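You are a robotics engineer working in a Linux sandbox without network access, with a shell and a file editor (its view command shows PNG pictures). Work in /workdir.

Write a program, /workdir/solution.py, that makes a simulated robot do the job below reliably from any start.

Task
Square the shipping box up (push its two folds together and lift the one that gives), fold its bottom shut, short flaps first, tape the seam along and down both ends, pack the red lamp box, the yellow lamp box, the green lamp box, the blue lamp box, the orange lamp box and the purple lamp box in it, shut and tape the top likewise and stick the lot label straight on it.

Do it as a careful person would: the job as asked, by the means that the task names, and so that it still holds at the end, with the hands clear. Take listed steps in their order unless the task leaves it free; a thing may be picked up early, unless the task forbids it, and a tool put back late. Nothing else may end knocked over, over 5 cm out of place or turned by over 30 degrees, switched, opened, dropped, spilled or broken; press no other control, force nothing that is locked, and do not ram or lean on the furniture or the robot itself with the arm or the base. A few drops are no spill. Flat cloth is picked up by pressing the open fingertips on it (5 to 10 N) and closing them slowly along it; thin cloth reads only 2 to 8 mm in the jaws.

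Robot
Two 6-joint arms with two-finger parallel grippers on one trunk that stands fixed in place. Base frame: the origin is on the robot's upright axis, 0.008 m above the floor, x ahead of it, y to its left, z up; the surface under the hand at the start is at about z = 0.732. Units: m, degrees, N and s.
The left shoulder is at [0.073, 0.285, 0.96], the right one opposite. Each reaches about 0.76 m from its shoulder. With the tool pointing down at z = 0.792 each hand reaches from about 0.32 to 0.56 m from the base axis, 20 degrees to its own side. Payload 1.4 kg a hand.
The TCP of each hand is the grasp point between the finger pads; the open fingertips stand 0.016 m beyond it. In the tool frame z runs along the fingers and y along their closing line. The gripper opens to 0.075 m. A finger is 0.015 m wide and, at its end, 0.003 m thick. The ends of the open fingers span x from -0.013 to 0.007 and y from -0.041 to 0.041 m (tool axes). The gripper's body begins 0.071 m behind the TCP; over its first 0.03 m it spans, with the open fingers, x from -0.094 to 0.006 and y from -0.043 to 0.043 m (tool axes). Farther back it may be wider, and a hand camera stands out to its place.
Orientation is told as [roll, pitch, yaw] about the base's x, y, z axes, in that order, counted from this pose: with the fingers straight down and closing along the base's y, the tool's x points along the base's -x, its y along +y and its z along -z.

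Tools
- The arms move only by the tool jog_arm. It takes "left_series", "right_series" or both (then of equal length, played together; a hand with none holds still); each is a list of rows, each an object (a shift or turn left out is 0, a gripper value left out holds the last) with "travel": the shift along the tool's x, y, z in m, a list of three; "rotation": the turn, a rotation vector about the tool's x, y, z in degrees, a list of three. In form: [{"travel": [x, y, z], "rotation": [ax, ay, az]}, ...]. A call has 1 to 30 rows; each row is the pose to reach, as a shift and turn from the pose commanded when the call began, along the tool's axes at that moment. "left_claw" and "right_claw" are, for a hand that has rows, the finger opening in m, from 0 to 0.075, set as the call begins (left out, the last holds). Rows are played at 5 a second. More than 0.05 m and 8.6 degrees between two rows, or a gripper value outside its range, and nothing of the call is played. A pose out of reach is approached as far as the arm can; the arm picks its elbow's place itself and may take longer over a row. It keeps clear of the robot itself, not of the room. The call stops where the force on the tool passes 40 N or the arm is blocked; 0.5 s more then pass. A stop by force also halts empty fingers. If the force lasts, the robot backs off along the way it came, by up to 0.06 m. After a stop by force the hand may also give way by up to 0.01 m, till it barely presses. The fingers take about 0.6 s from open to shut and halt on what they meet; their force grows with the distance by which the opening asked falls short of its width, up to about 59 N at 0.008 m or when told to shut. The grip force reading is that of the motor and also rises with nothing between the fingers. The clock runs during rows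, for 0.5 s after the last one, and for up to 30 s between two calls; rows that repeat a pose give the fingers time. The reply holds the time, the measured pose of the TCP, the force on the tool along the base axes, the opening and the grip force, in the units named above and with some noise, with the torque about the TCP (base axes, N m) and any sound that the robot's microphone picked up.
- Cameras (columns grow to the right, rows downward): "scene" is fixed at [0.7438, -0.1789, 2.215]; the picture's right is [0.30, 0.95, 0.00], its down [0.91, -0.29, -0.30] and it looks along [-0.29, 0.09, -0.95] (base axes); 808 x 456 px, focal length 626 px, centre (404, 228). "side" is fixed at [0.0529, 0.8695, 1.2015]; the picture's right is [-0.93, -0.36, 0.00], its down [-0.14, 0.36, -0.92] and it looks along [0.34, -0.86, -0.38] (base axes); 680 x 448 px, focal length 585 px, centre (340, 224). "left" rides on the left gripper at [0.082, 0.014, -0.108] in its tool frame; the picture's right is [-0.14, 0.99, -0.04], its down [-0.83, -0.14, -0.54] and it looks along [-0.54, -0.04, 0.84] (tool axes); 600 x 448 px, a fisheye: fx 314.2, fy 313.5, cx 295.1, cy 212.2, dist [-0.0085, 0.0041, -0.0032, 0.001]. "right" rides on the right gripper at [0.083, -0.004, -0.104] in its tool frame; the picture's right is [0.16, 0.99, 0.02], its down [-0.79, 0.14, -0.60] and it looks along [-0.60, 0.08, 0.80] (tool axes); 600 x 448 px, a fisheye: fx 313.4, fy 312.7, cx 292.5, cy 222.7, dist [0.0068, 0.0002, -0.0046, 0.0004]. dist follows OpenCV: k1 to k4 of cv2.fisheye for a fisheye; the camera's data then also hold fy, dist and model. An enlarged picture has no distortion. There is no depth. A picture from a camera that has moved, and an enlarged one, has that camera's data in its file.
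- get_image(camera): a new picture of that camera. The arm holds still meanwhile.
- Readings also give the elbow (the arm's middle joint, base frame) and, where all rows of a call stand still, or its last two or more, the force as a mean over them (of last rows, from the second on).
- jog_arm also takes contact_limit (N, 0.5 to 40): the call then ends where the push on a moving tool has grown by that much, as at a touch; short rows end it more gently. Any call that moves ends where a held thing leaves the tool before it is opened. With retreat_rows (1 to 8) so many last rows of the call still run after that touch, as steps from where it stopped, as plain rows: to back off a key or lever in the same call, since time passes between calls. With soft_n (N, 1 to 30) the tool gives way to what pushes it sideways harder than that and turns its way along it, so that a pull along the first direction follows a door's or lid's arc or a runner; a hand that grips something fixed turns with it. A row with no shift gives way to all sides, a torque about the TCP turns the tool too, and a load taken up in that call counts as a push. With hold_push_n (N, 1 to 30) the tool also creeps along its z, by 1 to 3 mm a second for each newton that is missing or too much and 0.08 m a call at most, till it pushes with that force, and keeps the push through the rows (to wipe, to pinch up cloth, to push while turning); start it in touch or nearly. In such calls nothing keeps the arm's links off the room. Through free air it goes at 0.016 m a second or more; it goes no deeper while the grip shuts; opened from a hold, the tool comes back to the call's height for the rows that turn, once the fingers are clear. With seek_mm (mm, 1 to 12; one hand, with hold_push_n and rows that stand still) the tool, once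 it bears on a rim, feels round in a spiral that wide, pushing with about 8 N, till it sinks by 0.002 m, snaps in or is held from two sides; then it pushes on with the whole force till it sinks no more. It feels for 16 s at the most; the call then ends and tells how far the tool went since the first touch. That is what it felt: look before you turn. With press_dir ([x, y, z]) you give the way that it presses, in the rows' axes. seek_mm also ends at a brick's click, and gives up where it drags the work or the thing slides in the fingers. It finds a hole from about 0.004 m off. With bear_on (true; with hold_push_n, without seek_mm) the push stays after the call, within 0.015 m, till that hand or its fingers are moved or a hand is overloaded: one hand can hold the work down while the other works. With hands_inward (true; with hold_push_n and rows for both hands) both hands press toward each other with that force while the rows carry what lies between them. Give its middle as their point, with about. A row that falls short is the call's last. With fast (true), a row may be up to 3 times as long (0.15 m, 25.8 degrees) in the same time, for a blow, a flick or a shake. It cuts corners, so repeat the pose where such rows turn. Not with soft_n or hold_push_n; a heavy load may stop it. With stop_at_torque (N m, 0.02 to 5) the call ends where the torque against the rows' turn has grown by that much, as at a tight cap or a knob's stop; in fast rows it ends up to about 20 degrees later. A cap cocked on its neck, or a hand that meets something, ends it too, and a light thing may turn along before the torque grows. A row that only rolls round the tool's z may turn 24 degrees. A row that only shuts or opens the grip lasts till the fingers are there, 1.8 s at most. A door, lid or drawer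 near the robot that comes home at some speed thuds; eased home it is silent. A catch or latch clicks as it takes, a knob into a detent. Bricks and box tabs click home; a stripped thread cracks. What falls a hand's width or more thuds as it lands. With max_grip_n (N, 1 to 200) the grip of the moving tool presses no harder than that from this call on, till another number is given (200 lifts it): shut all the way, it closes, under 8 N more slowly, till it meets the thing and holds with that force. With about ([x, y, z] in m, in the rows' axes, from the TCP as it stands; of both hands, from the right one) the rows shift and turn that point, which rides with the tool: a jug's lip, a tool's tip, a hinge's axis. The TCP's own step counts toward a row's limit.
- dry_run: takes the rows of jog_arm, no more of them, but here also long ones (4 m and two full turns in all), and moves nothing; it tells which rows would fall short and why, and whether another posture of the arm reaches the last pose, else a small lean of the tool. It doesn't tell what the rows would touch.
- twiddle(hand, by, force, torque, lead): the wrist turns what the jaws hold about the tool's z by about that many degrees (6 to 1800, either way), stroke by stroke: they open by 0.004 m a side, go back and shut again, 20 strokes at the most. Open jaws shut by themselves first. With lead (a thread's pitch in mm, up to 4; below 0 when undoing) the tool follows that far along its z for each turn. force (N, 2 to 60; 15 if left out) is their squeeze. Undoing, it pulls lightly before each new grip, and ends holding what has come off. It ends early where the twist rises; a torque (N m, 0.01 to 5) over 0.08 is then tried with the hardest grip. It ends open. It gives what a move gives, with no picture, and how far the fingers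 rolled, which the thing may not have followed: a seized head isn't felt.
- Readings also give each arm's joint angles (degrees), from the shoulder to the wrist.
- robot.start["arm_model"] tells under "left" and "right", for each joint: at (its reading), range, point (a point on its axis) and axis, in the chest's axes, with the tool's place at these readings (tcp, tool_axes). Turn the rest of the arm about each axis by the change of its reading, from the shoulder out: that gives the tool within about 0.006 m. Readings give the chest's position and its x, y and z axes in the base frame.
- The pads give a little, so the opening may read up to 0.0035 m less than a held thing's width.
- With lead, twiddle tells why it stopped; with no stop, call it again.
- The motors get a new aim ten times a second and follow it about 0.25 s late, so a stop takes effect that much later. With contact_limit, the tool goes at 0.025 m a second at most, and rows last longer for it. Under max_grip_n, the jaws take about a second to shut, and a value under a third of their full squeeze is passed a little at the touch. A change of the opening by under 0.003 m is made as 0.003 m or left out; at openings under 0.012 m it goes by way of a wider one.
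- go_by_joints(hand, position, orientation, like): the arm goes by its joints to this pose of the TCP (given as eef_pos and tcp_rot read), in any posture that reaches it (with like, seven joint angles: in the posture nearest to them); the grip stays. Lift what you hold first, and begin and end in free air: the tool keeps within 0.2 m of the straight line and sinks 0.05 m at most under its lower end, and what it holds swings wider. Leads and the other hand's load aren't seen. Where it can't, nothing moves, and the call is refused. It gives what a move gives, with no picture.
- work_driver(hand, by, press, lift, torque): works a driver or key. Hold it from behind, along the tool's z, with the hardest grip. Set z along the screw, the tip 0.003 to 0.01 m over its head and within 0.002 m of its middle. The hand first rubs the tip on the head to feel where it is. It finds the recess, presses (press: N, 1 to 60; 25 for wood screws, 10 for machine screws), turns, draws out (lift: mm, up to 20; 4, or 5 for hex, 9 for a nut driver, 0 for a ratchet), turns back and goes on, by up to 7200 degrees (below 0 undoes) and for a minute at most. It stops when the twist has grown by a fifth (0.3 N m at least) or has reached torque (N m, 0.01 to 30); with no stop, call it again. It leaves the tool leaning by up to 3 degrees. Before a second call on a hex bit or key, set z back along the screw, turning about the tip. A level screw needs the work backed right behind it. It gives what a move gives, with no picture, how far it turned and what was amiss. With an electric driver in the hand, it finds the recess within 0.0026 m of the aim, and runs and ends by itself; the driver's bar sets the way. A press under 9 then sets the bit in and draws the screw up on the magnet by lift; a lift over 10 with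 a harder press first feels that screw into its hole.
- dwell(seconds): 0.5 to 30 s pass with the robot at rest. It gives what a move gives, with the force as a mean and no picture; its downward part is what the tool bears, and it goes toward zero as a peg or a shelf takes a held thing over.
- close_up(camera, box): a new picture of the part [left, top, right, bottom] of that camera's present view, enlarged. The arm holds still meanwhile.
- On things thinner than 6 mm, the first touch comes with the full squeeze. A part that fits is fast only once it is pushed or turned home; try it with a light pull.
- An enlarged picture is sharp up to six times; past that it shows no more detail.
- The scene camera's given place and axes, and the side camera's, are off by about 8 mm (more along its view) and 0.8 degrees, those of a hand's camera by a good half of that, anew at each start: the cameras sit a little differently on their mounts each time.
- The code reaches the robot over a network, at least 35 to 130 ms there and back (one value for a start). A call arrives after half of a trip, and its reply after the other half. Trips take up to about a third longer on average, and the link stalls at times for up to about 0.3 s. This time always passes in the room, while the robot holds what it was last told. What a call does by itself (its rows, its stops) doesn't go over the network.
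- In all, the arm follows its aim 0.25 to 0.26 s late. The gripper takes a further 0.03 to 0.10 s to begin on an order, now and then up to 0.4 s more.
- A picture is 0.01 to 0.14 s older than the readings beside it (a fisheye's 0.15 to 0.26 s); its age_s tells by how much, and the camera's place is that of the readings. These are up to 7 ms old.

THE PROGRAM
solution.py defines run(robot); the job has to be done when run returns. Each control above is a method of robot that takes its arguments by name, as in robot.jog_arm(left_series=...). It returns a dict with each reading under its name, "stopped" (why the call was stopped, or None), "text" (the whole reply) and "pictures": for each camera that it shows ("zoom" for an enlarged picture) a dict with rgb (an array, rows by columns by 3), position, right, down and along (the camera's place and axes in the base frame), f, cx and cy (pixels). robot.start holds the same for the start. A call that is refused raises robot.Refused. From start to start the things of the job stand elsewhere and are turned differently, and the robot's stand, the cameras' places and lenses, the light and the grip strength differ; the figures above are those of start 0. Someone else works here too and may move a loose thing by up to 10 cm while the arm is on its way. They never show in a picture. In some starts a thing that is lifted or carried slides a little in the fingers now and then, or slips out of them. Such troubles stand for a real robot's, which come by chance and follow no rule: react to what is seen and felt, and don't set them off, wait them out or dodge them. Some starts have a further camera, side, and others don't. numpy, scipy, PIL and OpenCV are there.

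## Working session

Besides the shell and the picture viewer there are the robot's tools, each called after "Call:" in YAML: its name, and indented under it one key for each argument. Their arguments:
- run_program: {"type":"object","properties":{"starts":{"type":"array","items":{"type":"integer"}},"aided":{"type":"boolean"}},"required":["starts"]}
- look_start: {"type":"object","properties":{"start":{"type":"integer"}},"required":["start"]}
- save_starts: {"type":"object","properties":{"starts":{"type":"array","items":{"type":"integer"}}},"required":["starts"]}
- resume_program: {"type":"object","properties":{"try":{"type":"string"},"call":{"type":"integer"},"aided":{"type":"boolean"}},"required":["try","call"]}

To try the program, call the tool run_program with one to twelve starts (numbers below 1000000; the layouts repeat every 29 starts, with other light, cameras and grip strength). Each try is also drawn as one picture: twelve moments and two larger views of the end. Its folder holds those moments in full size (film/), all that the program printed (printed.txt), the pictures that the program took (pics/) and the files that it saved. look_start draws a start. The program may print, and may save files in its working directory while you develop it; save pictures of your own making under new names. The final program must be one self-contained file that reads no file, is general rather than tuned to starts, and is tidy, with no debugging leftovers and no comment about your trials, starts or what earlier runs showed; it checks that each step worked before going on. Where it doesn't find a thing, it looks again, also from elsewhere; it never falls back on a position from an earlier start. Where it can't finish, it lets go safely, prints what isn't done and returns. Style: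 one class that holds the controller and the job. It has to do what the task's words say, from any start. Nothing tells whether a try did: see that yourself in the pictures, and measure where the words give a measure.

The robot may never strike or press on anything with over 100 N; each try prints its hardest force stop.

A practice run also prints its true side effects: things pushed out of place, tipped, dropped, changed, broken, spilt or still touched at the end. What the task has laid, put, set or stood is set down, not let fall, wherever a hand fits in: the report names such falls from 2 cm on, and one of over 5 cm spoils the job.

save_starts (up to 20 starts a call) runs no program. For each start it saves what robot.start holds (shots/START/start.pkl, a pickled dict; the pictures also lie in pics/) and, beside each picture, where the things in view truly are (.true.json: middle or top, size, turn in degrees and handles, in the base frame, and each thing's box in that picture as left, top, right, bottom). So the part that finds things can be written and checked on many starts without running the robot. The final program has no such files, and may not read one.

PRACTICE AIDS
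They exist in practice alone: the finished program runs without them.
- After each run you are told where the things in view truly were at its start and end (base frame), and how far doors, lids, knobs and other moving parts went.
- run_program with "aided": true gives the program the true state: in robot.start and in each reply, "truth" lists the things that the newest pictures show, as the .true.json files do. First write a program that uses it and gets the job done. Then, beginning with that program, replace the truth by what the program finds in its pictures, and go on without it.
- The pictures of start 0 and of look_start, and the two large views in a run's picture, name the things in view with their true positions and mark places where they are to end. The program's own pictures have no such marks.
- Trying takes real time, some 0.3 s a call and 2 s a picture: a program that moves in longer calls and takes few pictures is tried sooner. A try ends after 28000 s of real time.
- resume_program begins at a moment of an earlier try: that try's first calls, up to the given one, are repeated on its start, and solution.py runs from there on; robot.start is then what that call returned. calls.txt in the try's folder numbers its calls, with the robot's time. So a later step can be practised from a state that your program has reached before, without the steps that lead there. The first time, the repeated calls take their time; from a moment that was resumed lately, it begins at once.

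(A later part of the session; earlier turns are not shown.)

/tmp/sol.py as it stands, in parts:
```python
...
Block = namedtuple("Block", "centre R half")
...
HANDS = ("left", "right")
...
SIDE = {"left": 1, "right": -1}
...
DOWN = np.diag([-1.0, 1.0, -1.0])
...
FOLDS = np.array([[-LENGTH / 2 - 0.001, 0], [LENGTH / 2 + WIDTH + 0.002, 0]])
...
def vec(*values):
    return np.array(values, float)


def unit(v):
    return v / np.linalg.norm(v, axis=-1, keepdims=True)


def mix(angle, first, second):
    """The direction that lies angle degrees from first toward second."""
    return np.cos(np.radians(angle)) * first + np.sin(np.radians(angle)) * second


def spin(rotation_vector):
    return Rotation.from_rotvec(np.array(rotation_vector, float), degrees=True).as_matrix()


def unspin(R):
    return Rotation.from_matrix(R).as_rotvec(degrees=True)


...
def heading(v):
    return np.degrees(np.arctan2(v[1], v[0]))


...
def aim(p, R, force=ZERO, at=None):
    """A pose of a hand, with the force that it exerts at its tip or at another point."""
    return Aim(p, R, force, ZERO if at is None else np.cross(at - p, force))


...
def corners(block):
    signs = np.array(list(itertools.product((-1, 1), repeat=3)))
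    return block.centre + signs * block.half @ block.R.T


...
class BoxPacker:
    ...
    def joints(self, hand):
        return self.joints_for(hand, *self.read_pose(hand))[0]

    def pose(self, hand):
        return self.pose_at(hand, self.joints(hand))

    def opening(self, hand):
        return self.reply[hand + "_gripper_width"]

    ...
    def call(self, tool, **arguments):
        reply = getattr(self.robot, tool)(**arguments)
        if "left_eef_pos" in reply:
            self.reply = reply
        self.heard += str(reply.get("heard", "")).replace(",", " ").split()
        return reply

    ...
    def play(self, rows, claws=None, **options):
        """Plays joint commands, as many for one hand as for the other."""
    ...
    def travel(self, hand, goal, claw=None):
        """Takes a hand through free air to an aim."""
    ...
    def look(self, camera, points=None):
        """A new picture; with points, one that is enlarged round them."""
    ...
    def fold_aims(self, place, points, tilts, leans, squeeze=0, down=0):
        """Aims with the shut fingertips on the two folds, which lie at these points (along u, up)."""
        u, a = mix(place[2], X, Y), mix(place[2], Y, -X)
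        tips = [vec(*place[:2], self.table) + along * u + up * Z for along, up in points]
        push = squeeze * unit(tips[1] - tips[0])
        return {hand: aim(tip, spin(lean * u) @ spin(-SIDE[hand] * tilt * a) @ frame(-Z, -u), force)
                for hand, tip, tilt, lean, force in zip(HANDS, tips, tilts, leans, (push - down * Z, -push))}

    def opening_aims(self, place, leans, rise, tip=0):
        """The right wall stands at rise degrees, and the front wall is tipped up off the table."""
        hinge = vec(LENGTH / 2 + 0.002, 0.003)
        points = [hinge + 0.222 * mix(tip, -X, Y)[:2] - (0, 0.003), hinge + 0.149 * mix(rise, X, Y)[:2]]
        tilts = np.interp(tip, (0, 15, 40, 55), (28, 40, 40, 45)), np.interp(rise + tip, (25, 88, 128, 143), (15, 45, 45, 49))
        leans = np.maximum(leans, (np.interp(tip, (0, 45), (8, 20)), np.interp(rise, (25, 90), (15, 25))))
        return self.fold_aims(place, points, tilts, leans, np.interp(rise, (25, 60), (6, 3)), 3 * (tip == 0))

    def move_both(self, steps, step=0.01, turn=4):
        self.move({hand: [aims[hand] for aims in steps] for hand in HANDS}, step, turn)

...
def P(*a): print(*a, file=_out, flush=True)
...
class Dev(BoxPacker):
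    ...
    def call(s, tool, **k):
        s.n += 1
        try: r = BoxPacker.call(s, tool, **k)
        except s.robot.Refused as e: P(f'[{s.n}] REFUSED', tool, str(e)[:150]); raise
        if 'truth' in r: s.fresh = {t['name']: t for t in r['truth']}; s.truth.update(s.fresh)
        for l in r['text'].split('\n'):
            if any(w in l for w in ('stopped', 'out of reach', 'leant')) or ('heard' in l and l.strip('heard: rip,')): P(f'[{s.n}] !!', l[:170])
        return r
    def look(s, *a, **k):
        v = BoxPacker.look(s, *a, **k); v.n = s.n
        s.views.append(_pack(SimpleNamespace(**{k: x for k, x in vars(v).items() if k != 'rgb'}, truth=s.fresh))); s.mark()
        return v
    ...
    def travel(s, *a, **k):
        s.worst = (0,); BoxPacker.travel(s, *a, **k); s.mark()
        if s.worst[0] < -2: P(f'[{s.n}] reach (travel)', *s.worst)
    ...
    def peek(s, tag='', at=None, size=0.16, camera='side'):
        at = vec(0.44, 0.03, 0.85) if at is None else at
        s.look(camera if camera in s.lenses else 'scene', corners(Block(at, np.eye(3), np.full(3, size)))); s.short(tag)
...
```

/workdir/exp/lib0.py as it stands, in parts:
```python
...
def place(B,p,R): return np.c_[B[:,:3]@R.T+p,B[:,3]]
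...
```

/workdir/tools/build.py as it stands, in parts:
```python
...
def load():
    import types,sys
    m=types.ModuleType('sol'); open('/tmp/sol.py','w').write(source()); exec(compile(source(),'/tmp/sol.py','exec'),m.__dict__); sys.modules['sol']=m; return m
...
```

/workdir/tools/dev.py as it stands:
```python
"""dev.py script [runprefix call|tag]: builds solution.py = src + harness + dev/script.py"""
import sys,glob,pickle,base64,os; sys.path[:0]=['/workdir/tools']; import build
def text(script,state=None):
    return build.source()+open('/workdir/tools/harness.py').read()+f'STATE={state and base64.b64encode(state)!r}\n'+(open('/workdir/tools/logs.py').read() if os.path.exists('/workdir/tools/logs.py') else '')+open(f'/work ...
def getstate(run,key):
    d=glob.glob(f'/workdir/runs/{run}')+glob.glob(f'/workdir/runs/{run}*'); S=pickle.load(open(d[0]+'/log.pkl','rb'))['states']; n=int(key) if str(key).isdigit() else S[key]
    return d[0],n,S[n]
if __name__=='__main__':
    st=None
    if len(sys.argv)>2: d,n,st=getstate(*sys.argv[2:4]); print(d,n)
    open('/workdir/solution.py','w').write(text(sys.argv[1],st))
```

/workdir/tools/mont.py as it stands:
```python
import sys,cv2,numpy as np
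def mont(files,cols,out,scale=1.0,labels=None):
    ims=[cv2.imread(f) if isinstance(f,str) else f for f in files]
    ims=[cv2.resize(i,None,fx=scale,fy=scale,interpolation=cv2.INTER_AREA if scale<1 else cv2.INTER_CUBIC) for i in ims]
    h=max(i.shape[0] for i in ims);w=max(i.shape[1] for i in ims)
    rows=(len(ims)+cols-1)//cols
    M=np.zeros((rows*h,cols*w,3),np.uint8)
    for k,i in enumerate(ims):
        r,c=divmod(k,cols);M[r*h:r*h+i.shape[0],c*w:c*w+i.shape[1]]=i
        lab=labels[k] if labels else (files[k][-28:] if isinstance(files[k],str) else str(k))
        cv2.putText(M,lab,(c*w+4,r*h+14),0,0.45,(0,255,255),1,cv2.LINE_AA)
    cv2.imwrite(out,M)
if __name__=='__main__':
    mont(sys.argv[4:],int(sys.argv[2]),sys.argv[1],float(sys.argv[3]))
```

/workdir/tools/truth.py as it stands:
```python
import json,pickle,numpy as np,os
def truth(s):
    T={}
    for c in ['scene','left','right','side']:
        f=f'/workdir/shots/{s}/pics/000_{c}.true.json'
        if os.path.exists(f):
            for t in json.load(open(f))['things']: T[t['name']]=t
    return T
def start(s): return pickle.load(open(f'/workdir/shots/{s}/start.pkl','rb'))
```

View /workdir/runs/078_start0/film.png

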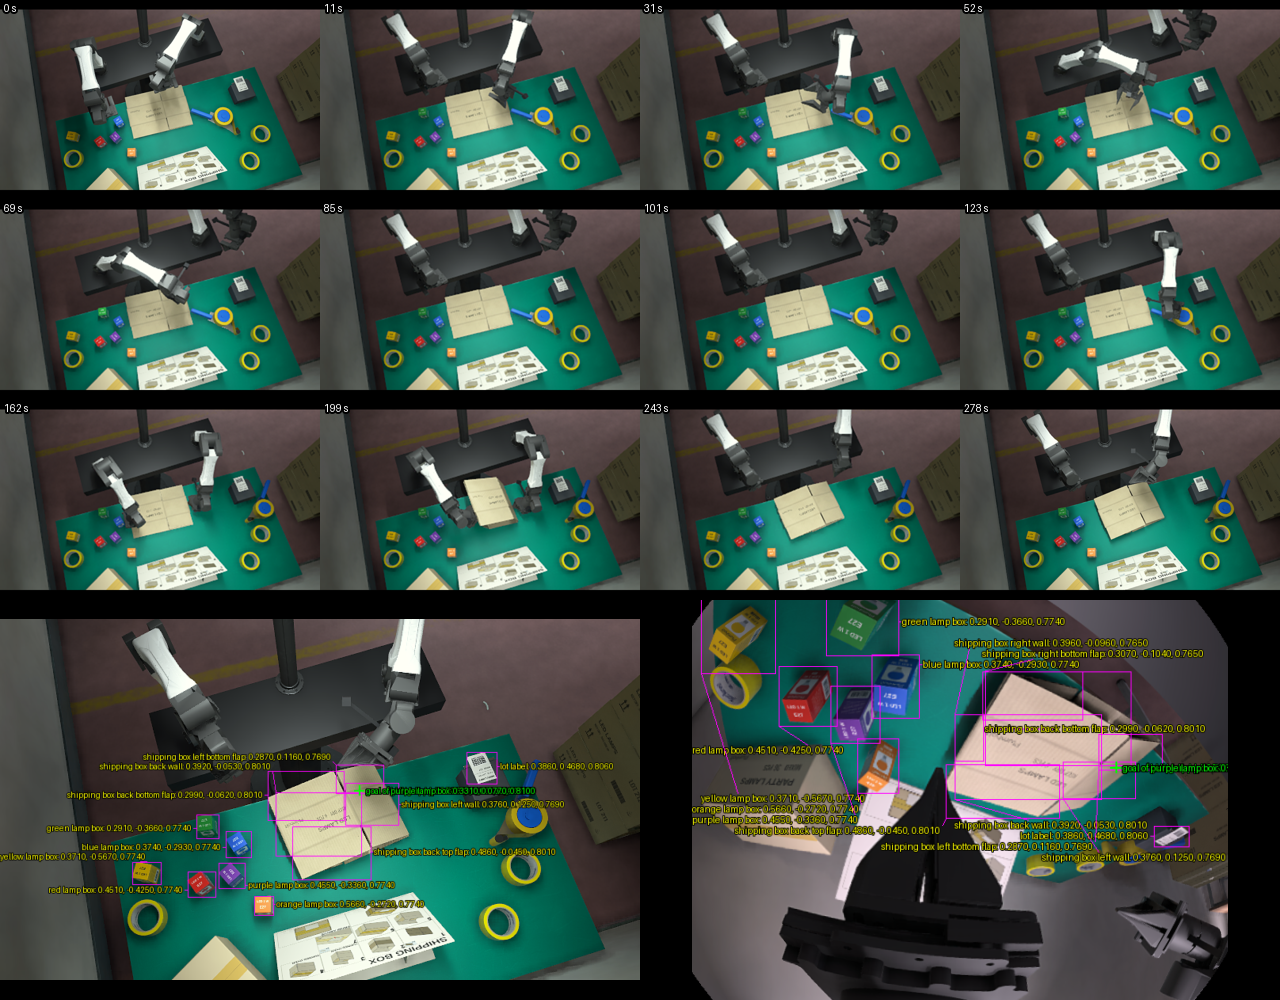

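```bash
cd /workdir && cat exp/e10.py exp/e11.py | cut -c1-260; cat runs/078_start0/calls.txt | sed -n 86,122p | cut -c1-100; ls runs/078_start0/film runs/078_start8/pics | head -60 | tr '\n' ' '
```

```text
def run(robot):
    b=Bot(robot); g=Gun(b,45,V(-0.038,0,-0.004))
    m=cs(120,X,Y); A=V(0.52,0.0,0.740+0.0125)
    def rep(t,want,Rg):
        p,R=g.now(); P(b.n,t,'roller',p,'err',np.round((p-want)*1000,1),np.round(tov(R@Rg.T),1),'F',b.r['left_ft_force'],b.r['left_ft_torque'],b.r['left_gripper_width'],[l for l in b.r['text'].split('\n') if 'sound' in l.lower()])
    def go(t,p,lean,F=V(0,0,0),step=0.01,pic=True):
        b.move(left=g.cmd(p,gunR(m,lean),F),step=step,turn=4); rep(t,p,gunR(m,lean))
        if pic: b.zoom('side',p+0.02*Z,0.15)
    go('above',A+0.03*Z,30,pic=0)
    go('press',A,30,-15*Z,pic=0); b.call('dwell',seconds=2)
    go('roll',A+0.06*m,30,-15*Z)
    go('back',A,30,-10*Z)
    go('lean',A+0.03*m,60,-8*Z,pic=0)
    go('roll',A+0.08*m,60,-8*Z)
    go('lean',A+0.08*m,0,-8*Z,pic=0)
    go('roll',A+0.14*m,0,-8*Z)
    b.save()
def run(robot):
    b=Bot(robot); T=0.733
    u=cs(-88,X,Y); a=np.cross(Z,u); c=V(0.472,0.0545,0.812)-0.035*a
    def ori(tilt,lean,u): return rv(u*lean)@rv(np.cross(Z,u)*tilt)@frame(-Z,-u)
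    def both(c,lean,half,f,u=u): return b.push('left',*tip(c-half*u,ori(-34,lean,u)),f*u+0.5*Z*(f>0),c-half*u),b.push('right',*tip(c+half*u,ori(34,lean,u)),-f*u+0.5*Z*(f>0),c+half*u)
    def play(W,**k): b.move(left=[w[0] for w in W],right=[w[1] for w in W],**k); D=np.linalg.norm(tp(b,'left')-tp(b,'right')); P(b.n,round(D,4),tp(b,'left'),tp(b,'right'),b.r['left_ft_force'],b.r['right_ft_force']); return D
    def look(): b.zoom('side',V(0.44,0.03,0.87),0.4); short(b)
    play([both(c+0.05*Z,30,0.15,0),both(c,40,0.135,0)],step=0.015)
    play([both(c,40,0.113,6)],step=0.008); look()
    e=V(0.40,0.03,T+0.165)
    for t,dz in [(0.3,0.02),(0.6,0.03),(1,0.04),(1,0.0)]:
        play([both(c+(e-c)*t+dz*Z,40-55*t,0.113,6)],step=0.01,turn=4); look()
    play([both(e,0,0.135,0)],step=0.008); look()
    b.save()
86 144.2 s jog_arm
87 146.0 s jog_arm
88 150.2 s jog_arm
89 152.0 s jog_arm
90 152.1 s close_up
91 154.4 s jog_arm
92 162.4 s jog_arm
93 165.5 s jog_arm
94 166.3 s jog_arm
95 168.3 s jog_arm
96 169.1 s jog_arm
97 169.9 s jog_arm
98 170.8 s jog_arm
99 171.6 s jog_arm
100 172.4 s jog_arm
101 173.2 s jog_arm
102 174.1 s jog_arm
103 175.0 s jog_arm
104 180.4 s jog_arm
105 185.5 s jog_arm
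106 194.1 s dwell
107 199.2 s jog_arm
108 200.8 s jog_arm
109 203.4 s jog_arm
110 205.7 s jog_arm
111 205.8 s close_up
112 206.9 s jog_arm
113 207.0 s close_up
114 212.6 s jog_arm
115 213.6 s dwell
116 213.7 s get_image
117 219.1 s jog_arm
118 220.2 s dwell
119 220.3 s get_image
120 227.1 s jog_arm
121 228.2 s dwell
122 228.3 s get_image
runs/078_start0/film: 00_0s.png 01_11s.png 02_31s.png 03_52s.png 04_69s.png 05_85s.png 06_101s.png 07_123s.png 08_162s.png 09_199s.png 10_243s.png 11_278s.png  runs/078_start8/pics: 000_left.json 000_left.png 000_right.json 000_right.png 000_scene.json 000_scene.png 000_side.json 000_side.png 006_scene.json 006_scene.png 007_zoom.json 007_zoom.png 008_zoom.json 008_zoom.png 012_left.json 012_left.png 015_left.json 015_left.png 019_left.json 019_left.png 022_left.json 022_left.png 026_left.json 026_left.png 029_left.json 029_left.png 033_left.json 033_left.png 036_left.json 036_left.png 042_right.json 042_right.png 045_right.json 045_right.png 049_right.json 049_right.png 053_right.json 053_right.png 056_right.json 056_right.png 060_right.json 060_right.png 064_right.json 064_right.png 068_right.json 
```

```bash
cd /workdir && cat > tools/st.py <<'E'
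"""st.py run call...: measured poses against the aims at these calls"""
from off import *
run=sys.argv[1]
for k in sys.argv[2:]:
    try: d,n,st=dev.getstate(run,k)
    except KeyError: continue
    b=Dev(SimpleNamespace(start={}),pickle.loads(zlib.decompress(st)))
    print(n,*[f"{h[0]} {((b.pose(h).p-b.table*Z)*1000).round(1)} e{((b.pose(h).p-b.arms[h].goal.p)*1000).round(1)} r{unspin(b.pose(h).R@b.arms[h].goal.R.T).round()} w{b.opening(h)*1000:.0f}" for h in HANDS])
E
./py tools/st.py 078_start8 89 91 92 93 94; ./py tools/st.py 078_start0 89 91 92 93 94 95 103 104 105; ./py - <<'E'
from off import *
for r in('078_start8','078_start0'):
  for k in (91,92):
    b=Dev(SimpleNamespace(start={}),pickle.loads(zlib.decompress(dev.getstate(r,k)[2]))); print(b.table,b.places['carton'],[b.arms[h].goal.R[:,2] for h in HANDS],[b.arms[h].shift for h in HANDS])
E
```

```text
89 l [353.5 151.4 102.4] e[ 0.1  1.1 -0.6] r[0. 0. 0.] w0 r [ 417.3 -239.3  102.8] e[-2.3 -0.2 -0.2] r[0. 0. 0.] w0
91 l [354.8 150.    5.4] e[ 2.2 -0.1  2.4] r[ 0. -0. -0.] w0 r [ 420.8 -237.9    5.1] e[1.2 1.2 2.1] r[ 0. -0.  0.] w0
92 l [359.9 129.4   9.8] e[ 5.5 -9.9  6.8] r[-3. -1. -0.] w0 r [ 416.6 -219.2    5.1] e[-1.1  9.2  2.1] r[3. 0. 1.] w0
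93 l [389.5 188.2  10.5] e[  2.7 -16.8   7.5] r[-4. -1. -1.] w0 r [ 434.7 -147.     6.8] e[ 0.1 17.9  3.8] r[ 4. -0.  0.] w0
94 l [388.7 186.4   8.3] e[  1.9 -18.6   8.3] r[-4. -1. -1.] w0 r [ 435.7 -144.8    8.6] e[ 1.1 20.1  3.6] r[ 4. -0.  1.] w0
89 l [380.4 145.2 100.1] e[-0.6 -0.3 -2.9] r[-0.  0. -0.] w0 r [ 348.9 -248.   103.3] e[-1.3  0.4  0.3] r[ 0. -0.  0.] w0
91 l [381.1 144.1   5.4] e[ 1.1 -1.3  2.4] r[-0. -0. -0.] w0 r [ 352.3 -248.     5.1] e[1.7 0.6 2.1] r[ 0. -0. -0.] w0
92 l [380.5 134.5   6.3] e[1.3 0.1 3.3] r[-1. -0.  0.] w0 r [ 351.3 -237.6    4.8] e[-0.1 -0.   1.8] r[0. 0. 0.] w0
93 l [407.6 161.1   5.5] e[-2.  -2.4  2.5] r[-0.  0. -0.] w0 r [ 432.2 -209.6    3.4] e[-1.8 -0.9  0.4] r[-0.  0. -0.] w0
94 l [407.6 161.5   2.9] e[-2.  -2.1  2.9] r[-0.  0. -0.] w0 r [ 432.6 -208.1    3.8] e[-1.4  0.6 -1.2] r[0. 0. 0.] w0
95 l [407.7 161.3   3.9] e[-1.9 -2.3  3.9] r[-1.  1.  0.] w0 r [ 429.  -202.8   53.5] e[-4.6 -1.2 -4.4] r[-1.  1. -0.] w0
103 l [408.3 152.9   7.1] e[ -1.3 -10.6   7.1] r[-3.  0. -1.] w0 r [ 425.8 -187.6   61.8] e[-7.8 13.9  3.9] r[3. 2. 0.] w0
104 l [409.1 159.8   3.6] e[-0.5 -2.7  3.6] r[-1.  1.  0.] w0 r [422.6 -65.3 150.9] e[-1.9 -1.1 -1. ] r[0. 1. 0.] w0
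105 l [415.1 121.8 136.5] e[ -0.8  53.7 -45.3] r[12.  4.  7.] w0 r [447.3 -94.4 149.2] e[ 22.7 -30.2  -2.8] r[-5. -3. -5.] w0
0.7463848555150641 [  0.3733   0.0299 -80.2349] [array([ 0.1865, -0.3363, -0.9231]), array([ 0.2607,  0.0175, -0.9653])] [array([-0.0031, -0.0018,  0.0012]), array([ 0.0066, -0.0022, -0.005 ])]
0.7463848555150641 [  0.3733   0.0299 -80.2349] [array([ 0.1865, -0.3363, -0.9231]), array([ 0.2607,  0.0175, -0.9653])] [array([-0.0031, -0.0018,  0.0012]), array([ 0.0066, -0.0022, -0.005 ])]
0.7322720508942668 [  0.3709   0.0237 -94.27  ] [array([ 0.111 , -0.3682, -0.9231]), array([ 0.1168, -0.2259, -0.9671])] [array([-0.0136,  0.0017,  0.0076]), array([0.0046, 0.0006, 0.0033])]
0.7322720508942668 [  0.3709   0.0237 -94.27  ] [array([ 0.111 , -0.3682, -0.9231]), array([ 0.1168, -0.2259, -0.9671])] [array([-0.0136,  0.0017,  0.0076]), array([0.0046, 0.0006, 0.0033])]
```

```bash
cd /workdir && cat > dev/d5.py <<'E'
def main(s):
    gl,gr=[s.arms[h].goal for h in HANDS]; u=unit(gr.p-gl.p); place=vec(*(gl.p-FOLDS[0,0]*u)[:2],heading(u)); a=np.cross(Z,u)
    leans=vec(*[np.degrees(np.arctan2(g.R[:,2]@a,-g.R[2,2])) for g in(gl,gr)]); P(place,leans)
    def rep(t,size=.2,at=None):
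        P(t,'apart',np.linalg.norm(s.pose('left').p-s.pose('right').p).round(4),*[(1000*(s.pose(h).p-s.arms[h].goal.p)).round() for h in HANDS]); s.peek(t,vec(*place[:2],s.table+.06)+.05*u if at is None else at,size)
    s.move_both([s.fold_aims(place,FOLDS+vec((0,0),(.008,.004)),(28,15),leans,0,2),s.fold_aims(place,FOLDS+vec((0,0),(.008,.0105)),(28,15),leans,0,2)],.005)
    s.move_both([s.fold_aims(place,FOLDS+vec((0,0),(0,.0095)),(28,15),leans,4,3)],.004); P(s.pose('right').p[2]-s.table); rep('touch',.03,s.pose('right').p); s.look('right',corners(Block(s.pose('right').p,np.eye(3),np.full(3,.02))))
    raised=[FOLDS[0],FOLDS[0]+.37*mix(9,X,Y)[:2]]
    for f in (4,7,10,14,18,22):
        s.move_both([s.fold_aims(place,raised,(28,15),np.maximum(leans,(8,15)),f,3)],.008,3); rep(f)
        if s.fresh.get('shipping box left wall',{}).get('now',0)>12: break
    for rise in (25,45,65,88): s.move_both([s.opening_aims(place,leans,rise)]); rep(f'rise{rise}')
    for tip in (10,25,40,55): s.move_both([s.opening_aims(place,leans,88,tip)]); rep(f'tip{tip}')
E
./py tools/dev.py d5 078_start0 93
```

```text
/workdir/runs/078_start0 93
```

Call:
resume_program:
  try: "078_start0"
  call: 93
  aided: true

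```text
start 0: the program ran to its end; ended at 190 s after 31 calls; force stops 0; side effects: small carton is still touched; small carton right is still touched; small carton back is still touched; small carton left is still touched; picture: runs/079_start0/film.png
truly, at the start (base frame, m): shipping box middle [0.376, 0.024, 0.733], turned -95.0 degrees; red lamp box middle [0.451, -0.425, 0.774], turned 109.0 degrees; shipping box inside top [0.327, 0.028, 0.81], turned -95.0 degrees; yellow lamp box middle [0.371, -0.567, 0.774], turned -118.0 degrees; green lamp box middle [0.291, -0.366, 0.774], turned -100.0 degrees; blue lamp box middle [0.374, -0.293, 0.774], turned -75.0 degrees; orange lamp box middle [0.566, -0.272, 0.774], turned 73.0 degrees; purple lamp box middle [0.455, -0.336, 0.774], turned -155.0 degrees; lot label middle [0.386, 0.468, 0.806], turned -91.0 degrees; shipping box front bottom flap middle [0.283, 0.032, 0.733], turned to 0.0 degrees (shut 90.0, open 0.0); shipping box left bottom flap middle [0.289, 0.066, 0.74], turned to 0.0 degrees (shut 90.0, open 0.0); shipping box back bottom flap middle [0.271, -0.118, 0.742], turned to 0.0 degrees (shut 90.0, open 0.0); shipping box left wall middle [0.379, 0.059, 0.74], turned to 2.0 degrees (shut 90.0, open 0.0); shipping box back wall middle [0.364, -0.125, 0.742], turned to 178.0 degrees (shut 90.0, open 0.0); shipping box right bottom flap middle [0.272, -0.153, 0.736], turned to -0.0 degrees (shut 90.0, open 0.0); shipping box right wall middle [0.361, -0.16, 0.736], turned to 2.0 degrees (shut 90.0, open 0.0)
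truly, at the end (base frame, m): shipping box middle [0.418, 0.01, 0.813], turned -88.0 degrees; red lamp box middle [0.451, -0.425, 0.774], turned 109.0 degrees; shipping box inside top [0.373, -0.048, 0.867], turned -88.0 degrees; yellow lamp box middle [0.371, -0.567, 0.774], turned -118.0 degrees; green lamp box middle [0.291, -0.366, 0.774], turned -100.0 degrees; blue lamp box middle [0.374, -0.293, 0.774], turned -75.0 degrees; orange lamp box middle [0.566, -0.272, 0.774], turned 73.0 degrees; purple lamp box middle [0.455, -0.336, 0.774], turned -155.0 degrees; lot label middle [0.386, 0.468, 0.806], turned -91.0 degrees; shipping box left wall middle [0.417, 0.087, 0.968], turned to 135.0 degrees (shut 90.0, open 0.0); shipping box right wall middle [0.423, -0.07, 0.81], turned to 135.0 degrees (shut 90.0, open 0.0); shipping box left bottom flap middle [0.327, 0.081, 0.97], turned to 0.0 degrees (shut 90.0, open 0.0); shipping box back wall middle [0.422, 0.006, 0.965], turned to 45.0 degrees (shut 90.0, open 0.0); shipping box left top flap middle [0.507, 0.092, 0.966], turned to -0.0 degrees (shut 90.0, open 0.0); shipping box right top flap middle [0.512, -0.065, 0.808], turned to -0.0 degrees (shut 90.0, open 0.0); shipping box right bottom flap middle [0.333, -0.076, 0.812], turned to -0.0 degrees (shut 90.0, open 0.0)
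truly, parts that move: shipping box front bottom flap turns from 90 (shut) to 0 (open) degrees: 0 at the start, 0 to 0 on the way, 0 at the end; shipping box left bottom flap turns from 90 (shut) to 0 (open) degrees: 0 at the start, 0 to 0 on the way, 0 at the end; shipping box back bottom flap turns from 90 (shut) to 0 (open) degrees: 0 at the start, 0 to 0 on the way, 0 at the end; shipping box left wall turns from 90 (shut) to 0 (open) degrees: 2 at the start, 2 to 135 on the way, 135 at the end; shipping box back wall turns from 90 (shut) to 0 (open) degrees: 178 at the start, 45 to 178 on the way, 45 at the end; shipping box right bottom flap turns from 90 (shut) to 0 (open) degrees: -0 at the start, -0 to -0 on the way, -0 at the end; shipping box right wall turns from 90 (shut) to 0 (open) degrees: 2 at the start, 2 to 135 on the way, 135 at the end; shipping box back top flap turns from 90 (shut) to 0 (open) degrees: 0 at the start, 0 to 0 on the way, -0 at the end
```

```bash
cd /workdir && cut -c1-130 runs/079_start0/out.txt; ./py tools/mont.py view/a.png 4 0.5 $(ls runs/079_start0/pics/*zoom.png | tail -16)
```

```text
[  0.4169   0.0527 -86.2449] [5.1407 5.1009]
0.008897690541205261
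touch apart 0.3693 [-1. -2.  4.] [-3.  2. -1.]
  [96] touch T: [0.415, 0.051, 0.733] -86.0 0 in [0.366, 0.048, 0.81] th [2.0, 2.0] bb=0 lb=0 lt=0 rb=0
4 apart 0.3698 [-1. -2.  4.] [-2. -3. -4.]
  [100] 4 T: [0.415, 0.052, 0.745] -86.0 6 in [0.365, 0.057, 0.822] th [2.0, 2.0] bb=0 lb=0 lt=0 rb=0
7 apart 0.3674 [-1. -3.  4.] [-3. -2. -4.]
  [102] 7 T: [0.415, 0.052, 0.745] -86.0 6 in [0.365, 0.057, 0.822] th [2.0, 2.0] bb=0 lb=0 lt=0 rb=0
10 apart 0.3659 [-1. -3.  4.] [-4. -1. -3.]
  [104] 10 T: [0.415, 0.052, 0.745] -86.0 6 in [0.365, 0.057, 0.822] th [2.0, 2.0] bb=0 lb=0 lt=0 rb=0
14 apart 0.3633 [-2. -5.  5.] [-4.  1. -3.]
  [106] 14 T: [0.415, 0.052, 0.745] -86.0 6 in [0.365, 0.057, 0.821] th [2.9, 2.9] bb=0 lb=0 lt=0 rb=0
18 apart 0.3561 [-1. -6.  5.] [-4.  7. -1.]
  [108] 18 T: [0.415, 0.051, 0.733] -87.0 0 in [0.365, 0.048, 0.81] th [19.9, 19.9] bb=0 lb=0 lt=0 rb=0
rise25 apart 0.3644 [-1. -2.  4.] [-1. -4. -4.]
  [110] rise25 T: [0.415, 0.051, 0.736] -87.0 1 in [0.365, 0.05, 0.812] th [18.0, 18.0] bt=0 lb=0 lt=0 rb=0
rise45 apart 0.3531 [-1. -1.  4.] [  1. -13.  -7.]
  [112] rise45 T: [0.416, 0.051, 0.735] -86.0 1 in [0.366, 0.049, 0.812] th [36.4, 36.4] bb=0 lb=0 lt=0 rb=0
rise65 apart 0.3212 [-1. -1.  4.] [ 3. -7.  1.]
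  [114] rise65 T: [0.416, 0.05, 0.734] -87.0 0 in [0.366, 0.046, 0.811] th [62.6, 62.6] bt=0 lb=0 lt=0 rb=0
rise88 apart 0.2735 [-1. -1.  4.] [1. 1. 7.]
  [116] rise88 T: [0.416, 0.049, 0.735] -86.0 1 in [0.366, 0.045, 0.811] th [90.0, 90.0] ft=0 lb=0 lt=0 rb=0
tip10 apart 0.2484 [-1. -4. -1.] [1. 3. 7.]
  [118] tip10 T: [0.415, 0.044, 0.752] -86.0 10 in [0.366, 0.028, 0.827] th [100.8, 100.8] bt=0 lb=0 lt=0 rb=0
tip25 apart 0.2106 [-0. -3. -1.] [1. 4. 7.]
  [120] tip25 T: [0.415, 0.037, 0.779] -86.0 25 in [0.368, 0.002, 0.849] th [116.4, 116.4] bt=0 lb=0 lt=0 rb=0
tip40 apart 0.167 [-2. -4. -2.] [-1.  5.  5.]
  [122] tip40 T: [0.416, 0.018, 0.802] -87.0 39 in [0.369, -0.032, 0.862] th [133.2, 133.2] bt=0 lb=0 lt=0 rb=0
tip55 apart 0.1594 [ -2.  20. -20.] [ 5. -6.  6.]
  [124] tip55 T: [0.418, 0.01, 0.813] -88.0 46 in [0.373, -0.048, 0.867] th [135.0, 135.0] bt=0 lb=0 lt=0 rb=0
== [124] t=189.8 end
```

View /workdir/view/a.png

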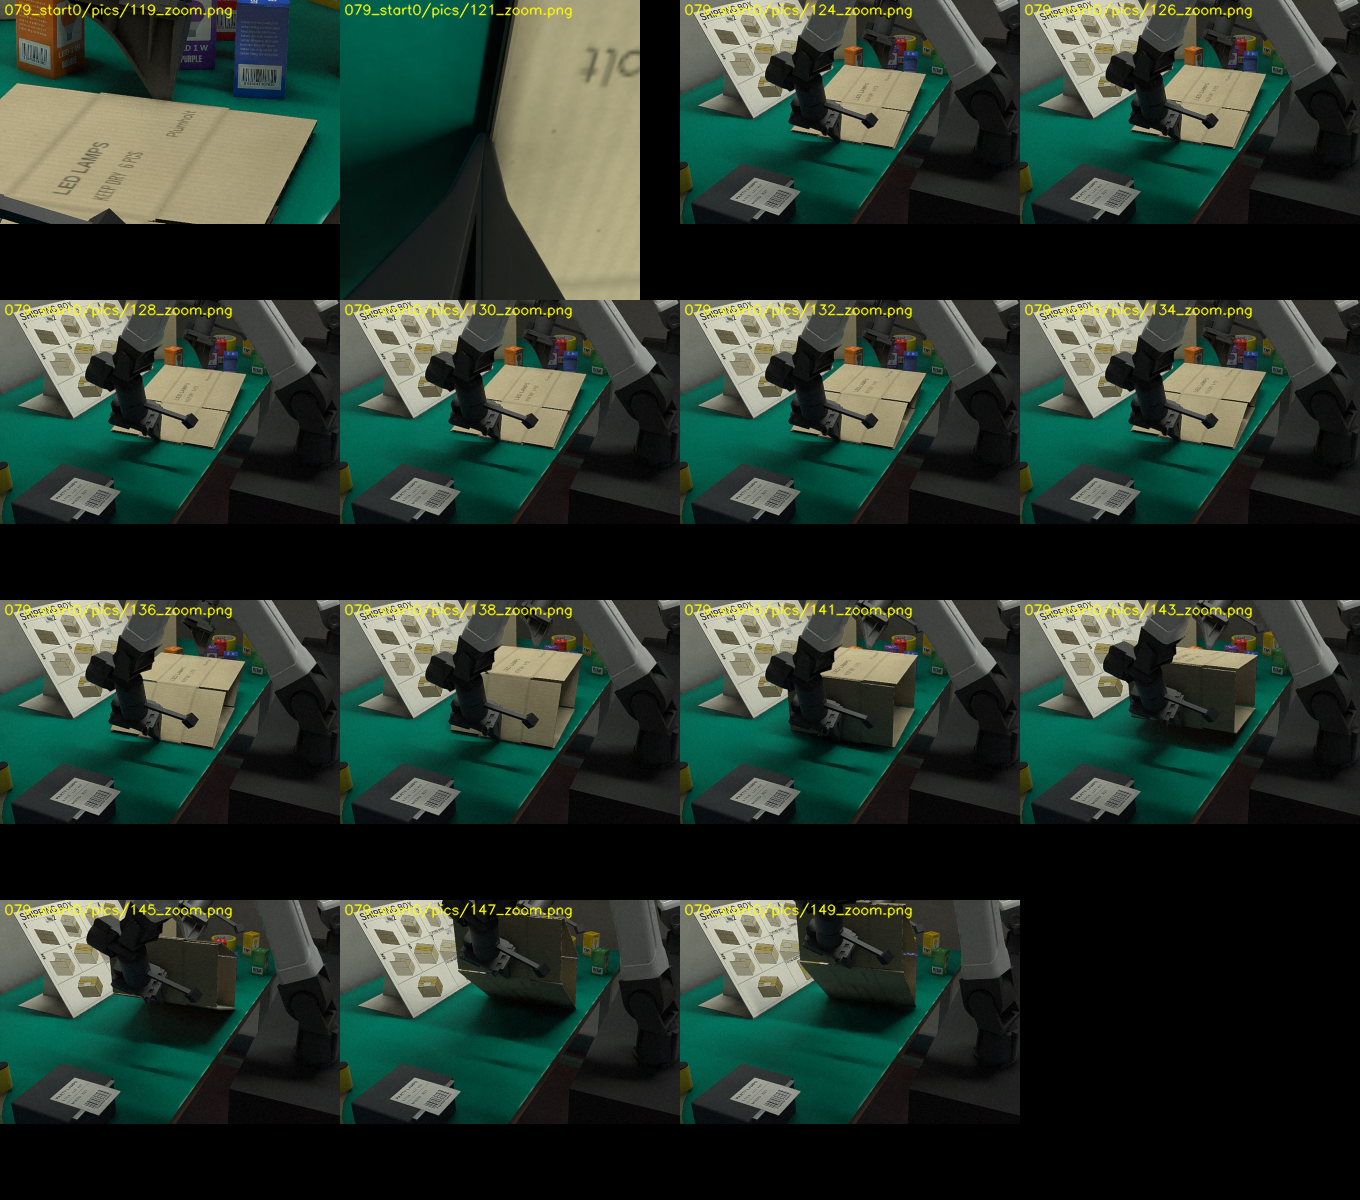

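```bash
cd /workdir; cat > /tmp/c17.py <<'E'
from off import *
for r in ('078_start0','078_start8','076_start24','076_start12'):
    S=pickle.load(open(f'/workdir/runs/{r}/log.pkl','rb'))['states']; ks=sorted(k for k in S if isinstance(k,int) and k<66); prev=None; D={h:[] for h in HANDS}
    for k in ks:
        b=Dev(SimpleNamespace(start={}),pickle.loads(zlib.decompress(S[k])))
        if prev:
            for h in HANDS:
                d=b.arms[h].commanded-prev.arms[h].commanded
                if np.abs(d).max()>1: D[h].append(np.r_[np.sign(d),b.arms[h].commanded-b.joints(h)])
        prev=b
    for h in HANDS:
        A=np.array(D[h]); L=A[:,:6]*A[:,6:]; print(r,h,len(A),'lag',np.median(L,0).round(2),'mad',np.median(np.abs(L-np.median(L,0)),0).round(2),'bias',np.median(A[:,6:]-A[:,:6]*np.median(L,0),0).round(2))
print(L.round(2))
E
./py /tmp/c17.py
```

```text
078_start0 left 9 lag [0.12 0.27 0.26 0.2  0.25 0.18] mad [0.04 0.22 0.21 0.17 0.1  0.12] bias [ 0.   -0.02 -0.01  0.16  0.    0.  ]
078_start0 right 10 lag [0.23 0.23 0.26 0.32 0.28 0.24] mad [0.12 0.3  0.1  0.07 0.07 0.11] bias [ 0.04  0.27 -0.07  0.    0.03 -0.06]
078_start8 left 9 lag [0.06 0.19 0.22 0.25 0.16 0.24] mad [0.06 0.07 0.15 0.21 0.08 0.11] bias [-0.03  0.    0.   -0.02  0.03 -0.05]
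078_start8 right 10 lag [ 0.07  0.01 -0.22  0.1   0.24  0.07] mad [0.09 0.12 0.29 0.16 0.07 0.23] bias [-0.03  0.    0.24 -0.02 -0.02  0.16]
076_start24 left 9 lag [0.02 0.43 0.45 0.27 0.17 0.17] mad [0.14 0.27 0.15 0.11 0.11 0.1 ] bias [ 0.06 -0.13  0.    0.08  0.01  0.  ]
076_start24 right 10 lag [0.07 0.19 0.17 0.35 0.16 0.29] mad [0.11 0.15 0.28 0.25 0.07 0.16] bias [ 0.04  0.05  0.07 -0.08  0.01  0.1 ]
076_start12 left 9 lag [0.16 0.24 0.37 0.28 0.24 0.07] mad [0.14 0.13 0.09 0.13 0.13 0.05] bias [ 0.    0.1   0.   -0.13 -0.06  0.  ]
076_start12 right 12 lag [0.1  0.35 0.37 0.4  0.14 0.17] mad [0.06 0.15 0.17 0.17 0.05 0.12] bias [ 0.01 -0.02 -0.03 -0.01  0.    0.  ]
[[ 0.09  0.38  0.42  0.13  0.13  0.2 ]
 [ 0.09  0.34  0.23  0.41  0.17  0.12]
 [ 0.05  0.64  0.83  0.96  0.13  0.32]
 [ 0.02  0.05 -0.14  0.48  0.13  0.24]
 [-0.19  0.48  0.55  0.41  0.08  0.04]
 [ 0.17 -0.11 -0.    0.1   0.26  0.31]
 [ 0.15  0.35  0.31  0.24  0.18  0.04]
 [ 0.12  0.32  0.57  0.57  0.06  0.14]
 [ 0.11  0.51  0.49  0.07  0.25 -0.08]
 [ 0.86  0.49  0.49  0.21  0.81  0.69]
 [-0.02  0.06  0.16  0.41 -0.34 -0.11]
 [ 0.17 -0.12  0.21  0.4   0.14  0.27]]
```

```bash
cd /workdir && cat > dev/d5.py <<'E'
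def main(s):
    for pos in ((.42,.15,.06),(.5,.2,.2)):
      for h in HANDS: s.travel(h,aim(vec(pos[0],pos[1]*SIDE[h],s.table+pos[2]+.06),spin(-25*Y)@DOWN),0)
      base={h:s.arms[h].commanded for h in HANDS}; L={h:[] for h in HANDS}
      for amp,n in ((2,3),(-2,3),(2,8),(-2,8),(-1,2),(-2,2)):
        s.play({h:np.linspace(s.arms[h].commanded,base[h]+amp,n+1)[1:] for h in HANDS}); e0={h:s.arms[h].commanded-s.joints(h) for h in HANDS}; s.call('dwell',seconds=1)
        P(amp,n,*[f'{e0[h].round(2)} {(s.arms[h].commanded-s.joints(h)).round(2)}' for h in HANDS])
E
./py tools/dev.py d5 078_start8 87
```

```text
/workdir/runs/078_start8 87
```

Call:
resume_program:
  try: "078_start8"
  call: 87
  aided: true

```text
start 8: the program ran to its end; ended at 186 s after 28 calls; force stops 0; side effects: none; picture: runs/080_start8/film.png
truly, at the start (base frame, m): shipping box middle [0.373, 0.03, 0.749], turned -80.0 degrees; red lamp box middle [0.353, -0.513, 0.789], turned -118.0 degrees; shipping box inside top [0.325, 0.021, 0.826], turned -80.0 degrees; yellow lamp box middle [0.393, -0.33, 0.789], turned 113.0 degrees; green lamp box middle [0.431, -0.46, 0.789], turned 86.0 degrees; blue lamp box middle [0.522, -0.24, 0.789], turned 10.0 degrees; orange lamp box middle [0.321, -0.31, 0.789], turned -175.0 degrees; purple lamp box middle [0.564, -0.349, 0.789], turned 174.0 degrees; lot label middle [0.443, 0.488, 0.822], turned -97.0 degrees; shipping box left bottom flap middle [0.279, 0.049, 0.755], turned to 0.0 degrees (shut 90.0, open 0.0); shipping box front bottom flap middle [0.281, 0.014, 0.749], turned to 0.0 degrees (shut 90.0, open 0.0); shipping box left wall middle [0.368, 0.064, 0.755], turned to 2.0 degrees (shut 90.0, open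 0.0); shipping box back bottom flap middle [0.306, -0.134, 0.758], turned to 0.0 degrees (shut 90.0, open 0.0); shipping box back wall middle [0.399, -0.118, 0.758], turned to 178.0 degrees (shut 90.0, open 0.0); shipping box left top flap middle [0.456, 0.08, 0.755], turned to 0.0 degrees (shut 90.0, open 0.0); shipping box front top flap middle [0.466, 0.046, 0.749], turned to 0.0 degrees (shut 90.0, open 0.0)
truly, at the end (base frame, m): shipping box middle [0.373, 0.03, 0.749], turned -80.0 degrees; red lamp box middle [0.353, -0.513, 0.789], turned -118.0 degrees; shipping box inside top [0.325, 0.021, 0.826], turned -80.0 degrees; yellow lamp box middle [0.393, -0.33, 0.789], turned 113.0 degrees; green lamp box middle [0.431, -0.46, 0.789], turned 86.0 degrees; blue lamp box middle [0.522, -0.24, 0.789], turned 10.0 degrees; orange lamp box middle [0.321, -0.31, 0.789], turned -175.0 degrees; purple lamp box middle [0.564, -0.349, 0.789], turned 174.0 degrees; lot label middle [0.443, 0.488, 0.822], turned -97.0 degrees; shipping box back top flap middle [0.491, -0.102, 0.758], turned to 0.0 degrees (shut 90.0, open 0.0); shipping box back wall middle [0.399, -0.118, 0.758], turned to 178.0 degrees (shut 90.0, open 0.0); shipping box left top flap middle [0.456, 0.08, 0.755], turned to 0.0 degrees (shut 90.0, open 0.0); shipping box front top flap middle [0.466, 0.046, 0.749], turned to 0.0 degrees (shut 90.0, open 0.0); box leaflet middle [0.693, 0.012, 0.88], turned -86.0 degrees; shipping box left wall middle [0.368, 0.064, 0.755], turned to 2.0 degrees (shut 90.0, open 0.0); shipping box back bottom flap middle [0.306, -0.134, 0.758], turned to 0.0 degrees (shut 90.0, open 0.0)
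truly, parts that move: shipping box left bottom flap turns from 90 (shut) to 0 (open) degrees: 0 at the start, 0 to 0 on the way, 0 at the end; shipping box front bottom flap turns from 90 (shut) to 0 (open) degrees: 0 at the start, 0 to 0 on the way, 0 at the end; shipping box left wall turns from 90 (shut) to 0 (open) degrees: 2 at the start, 2 to 2 on the way, 2 at the end; shipping box back bottom flap turns from 90 (shut) to 0 (open) degrees: 0 at the start, 0 to 0 on the way, 0 at the end; shipping box back wall turns from 90 (shut) to 0 (open) degrees: 178 at the start, 178 to 178 on the way, 178 at the end; shipping box left top flap turns from 90 (shut) to 0 (open) degrees: 0 at the start, 0 to 0 on the way, 0 at the end; shipping box front top flap turns from 90 (shut) to 0 (open) degrees: 0 at the start, 0 to 0 on the way, 0 at the end; shipping box back top flap turns from 90 (shut) to 0 (open) degrees: 0 at the start, 0 to 0 on the way, 0 at the end
```

```bash
cd /workdir && cat runs/080*/out.txt
```

```text
2 3 [0.09 0.27 0.17 0.06 0.01 0.17] [0.14 0.3  0.17 0.08 0.12 0.23] [ 0.27  0.36  0.47 -0.2   0.37  0.13] [ 0.15  0.36  0.31 -0.2   0.25  0.18]
-2 3 [ 0.04 -0.36 -0.29  0.02 -0.03 -0.18] [ 0.03 -0.47 -0.18 -0.11 -0.09 -0.21] [-0.11 -0.4   0.19 -0.57 -0.47 -0.16] [-0.13 -0.4   0.22 -0.6  -0.48 -0.18]
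2 8 [ 0.06  0.37 -0.18  0.3   0.23  0.15] [ 0.11  0.2  -0.14  0.01  0.28  0.04] [ 0.02  0.36  0.24 -0.15  0.2   0.06] [ 0.04  0.35  0.2  -0.1   0.21  0.07]
-2 8 [-0.19 -0.46 -0.2  -0.19 -0.61 -0.22] [-0.2  -0.44 -0.23 -0.18 -0.61 -0.23] [-0.29 -0.61  0.17 -0.57 -0.27 -0.36] [-0.3  -0.53  0.06 -0.45 -0.31 -0.36]
-1 2 [0.2  0.51 0.17 0.12 0.2  0.43] [0.25 0.52 0.17 0.15 0.32 0.48] [0.15 0.4  0.23 0.06 0.4  0.35] [0.14 0.39 0.23 0.08 0.39 0.34]
-2 2 [-0.2  -0.23 -0.4  -0.37 -0.4  -0.18] [-0.23 -0.22 -0.49 -0.29 -0.41 -0.2 ] [-0.07 -0.49 -0.14 -0.56 -0.1   0.13] [-0.09 -0.49 -0.12 -0.59 -0.1   0.12]
2 3 [ 0.02  0.67 -0.3   0.48  0.09  0.35] [ 0.07  0.71 -0.32  0.5   0.21  0.4 ] [ 0.14  0.31 -0.07  0.38  0.27  0.37] [0.18 0.2  0.01 0.31 0.31 0.4 ]
-2 3 [-0.16 -0.74  0.46 -0.43 -0.34 -0.11] [-0.15 -0.79  0.58 -0.5  -0.38 -0.2 ] [-0.16 -0.76  0.86 -0.81 -0.42 -0.12] [-0.18 -0.66  0.73 -0.67 -0.45 -0.13]
2 8 [0.23 0.37 0.13 0.3  0.28 0.26] [0.24 0.27 0.23 0.2  0.31 0.26] [0.16 0.29 0.04 0.08 0.29 0.28] [0.12 0.31 0.05 0.03 0.21 0.33]
-2 8 [-0.26 -0.25 -0.25 -0.09 -0.36 -0.28] [-0.3  -0.29 -0.17 -0.16 -0.47 -0.31] [-0.36 -0.39  0.24 -0.36 -0.51 -0.36] [-0.27 -0.47  0.33 -0.44 -0.35 -0.29]
-1 2 [ 0.33  0.19  0.59 -0.47  0.23  0.15] [ 0.24  0.24  0.49 -0.42  0.19  0.07] [0.12 0.57 0.   0.37 0.25 0.05] [0.13 0.55 0.07 0.34 0.26 0.07]
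-2 2 [-0.29 -0.63  0.48 -0.74 -0.32 -0.34] [-0.29 -0.52  0.32 -0.6  -0.33 -0.32] [-0.13 -0.47 -0.19 -0.1  -0.09 -0.1 ] [-0.17 -0.51 -0.08 -0.19 -0.21 -0.13]
== [115] t=185.5 end
```

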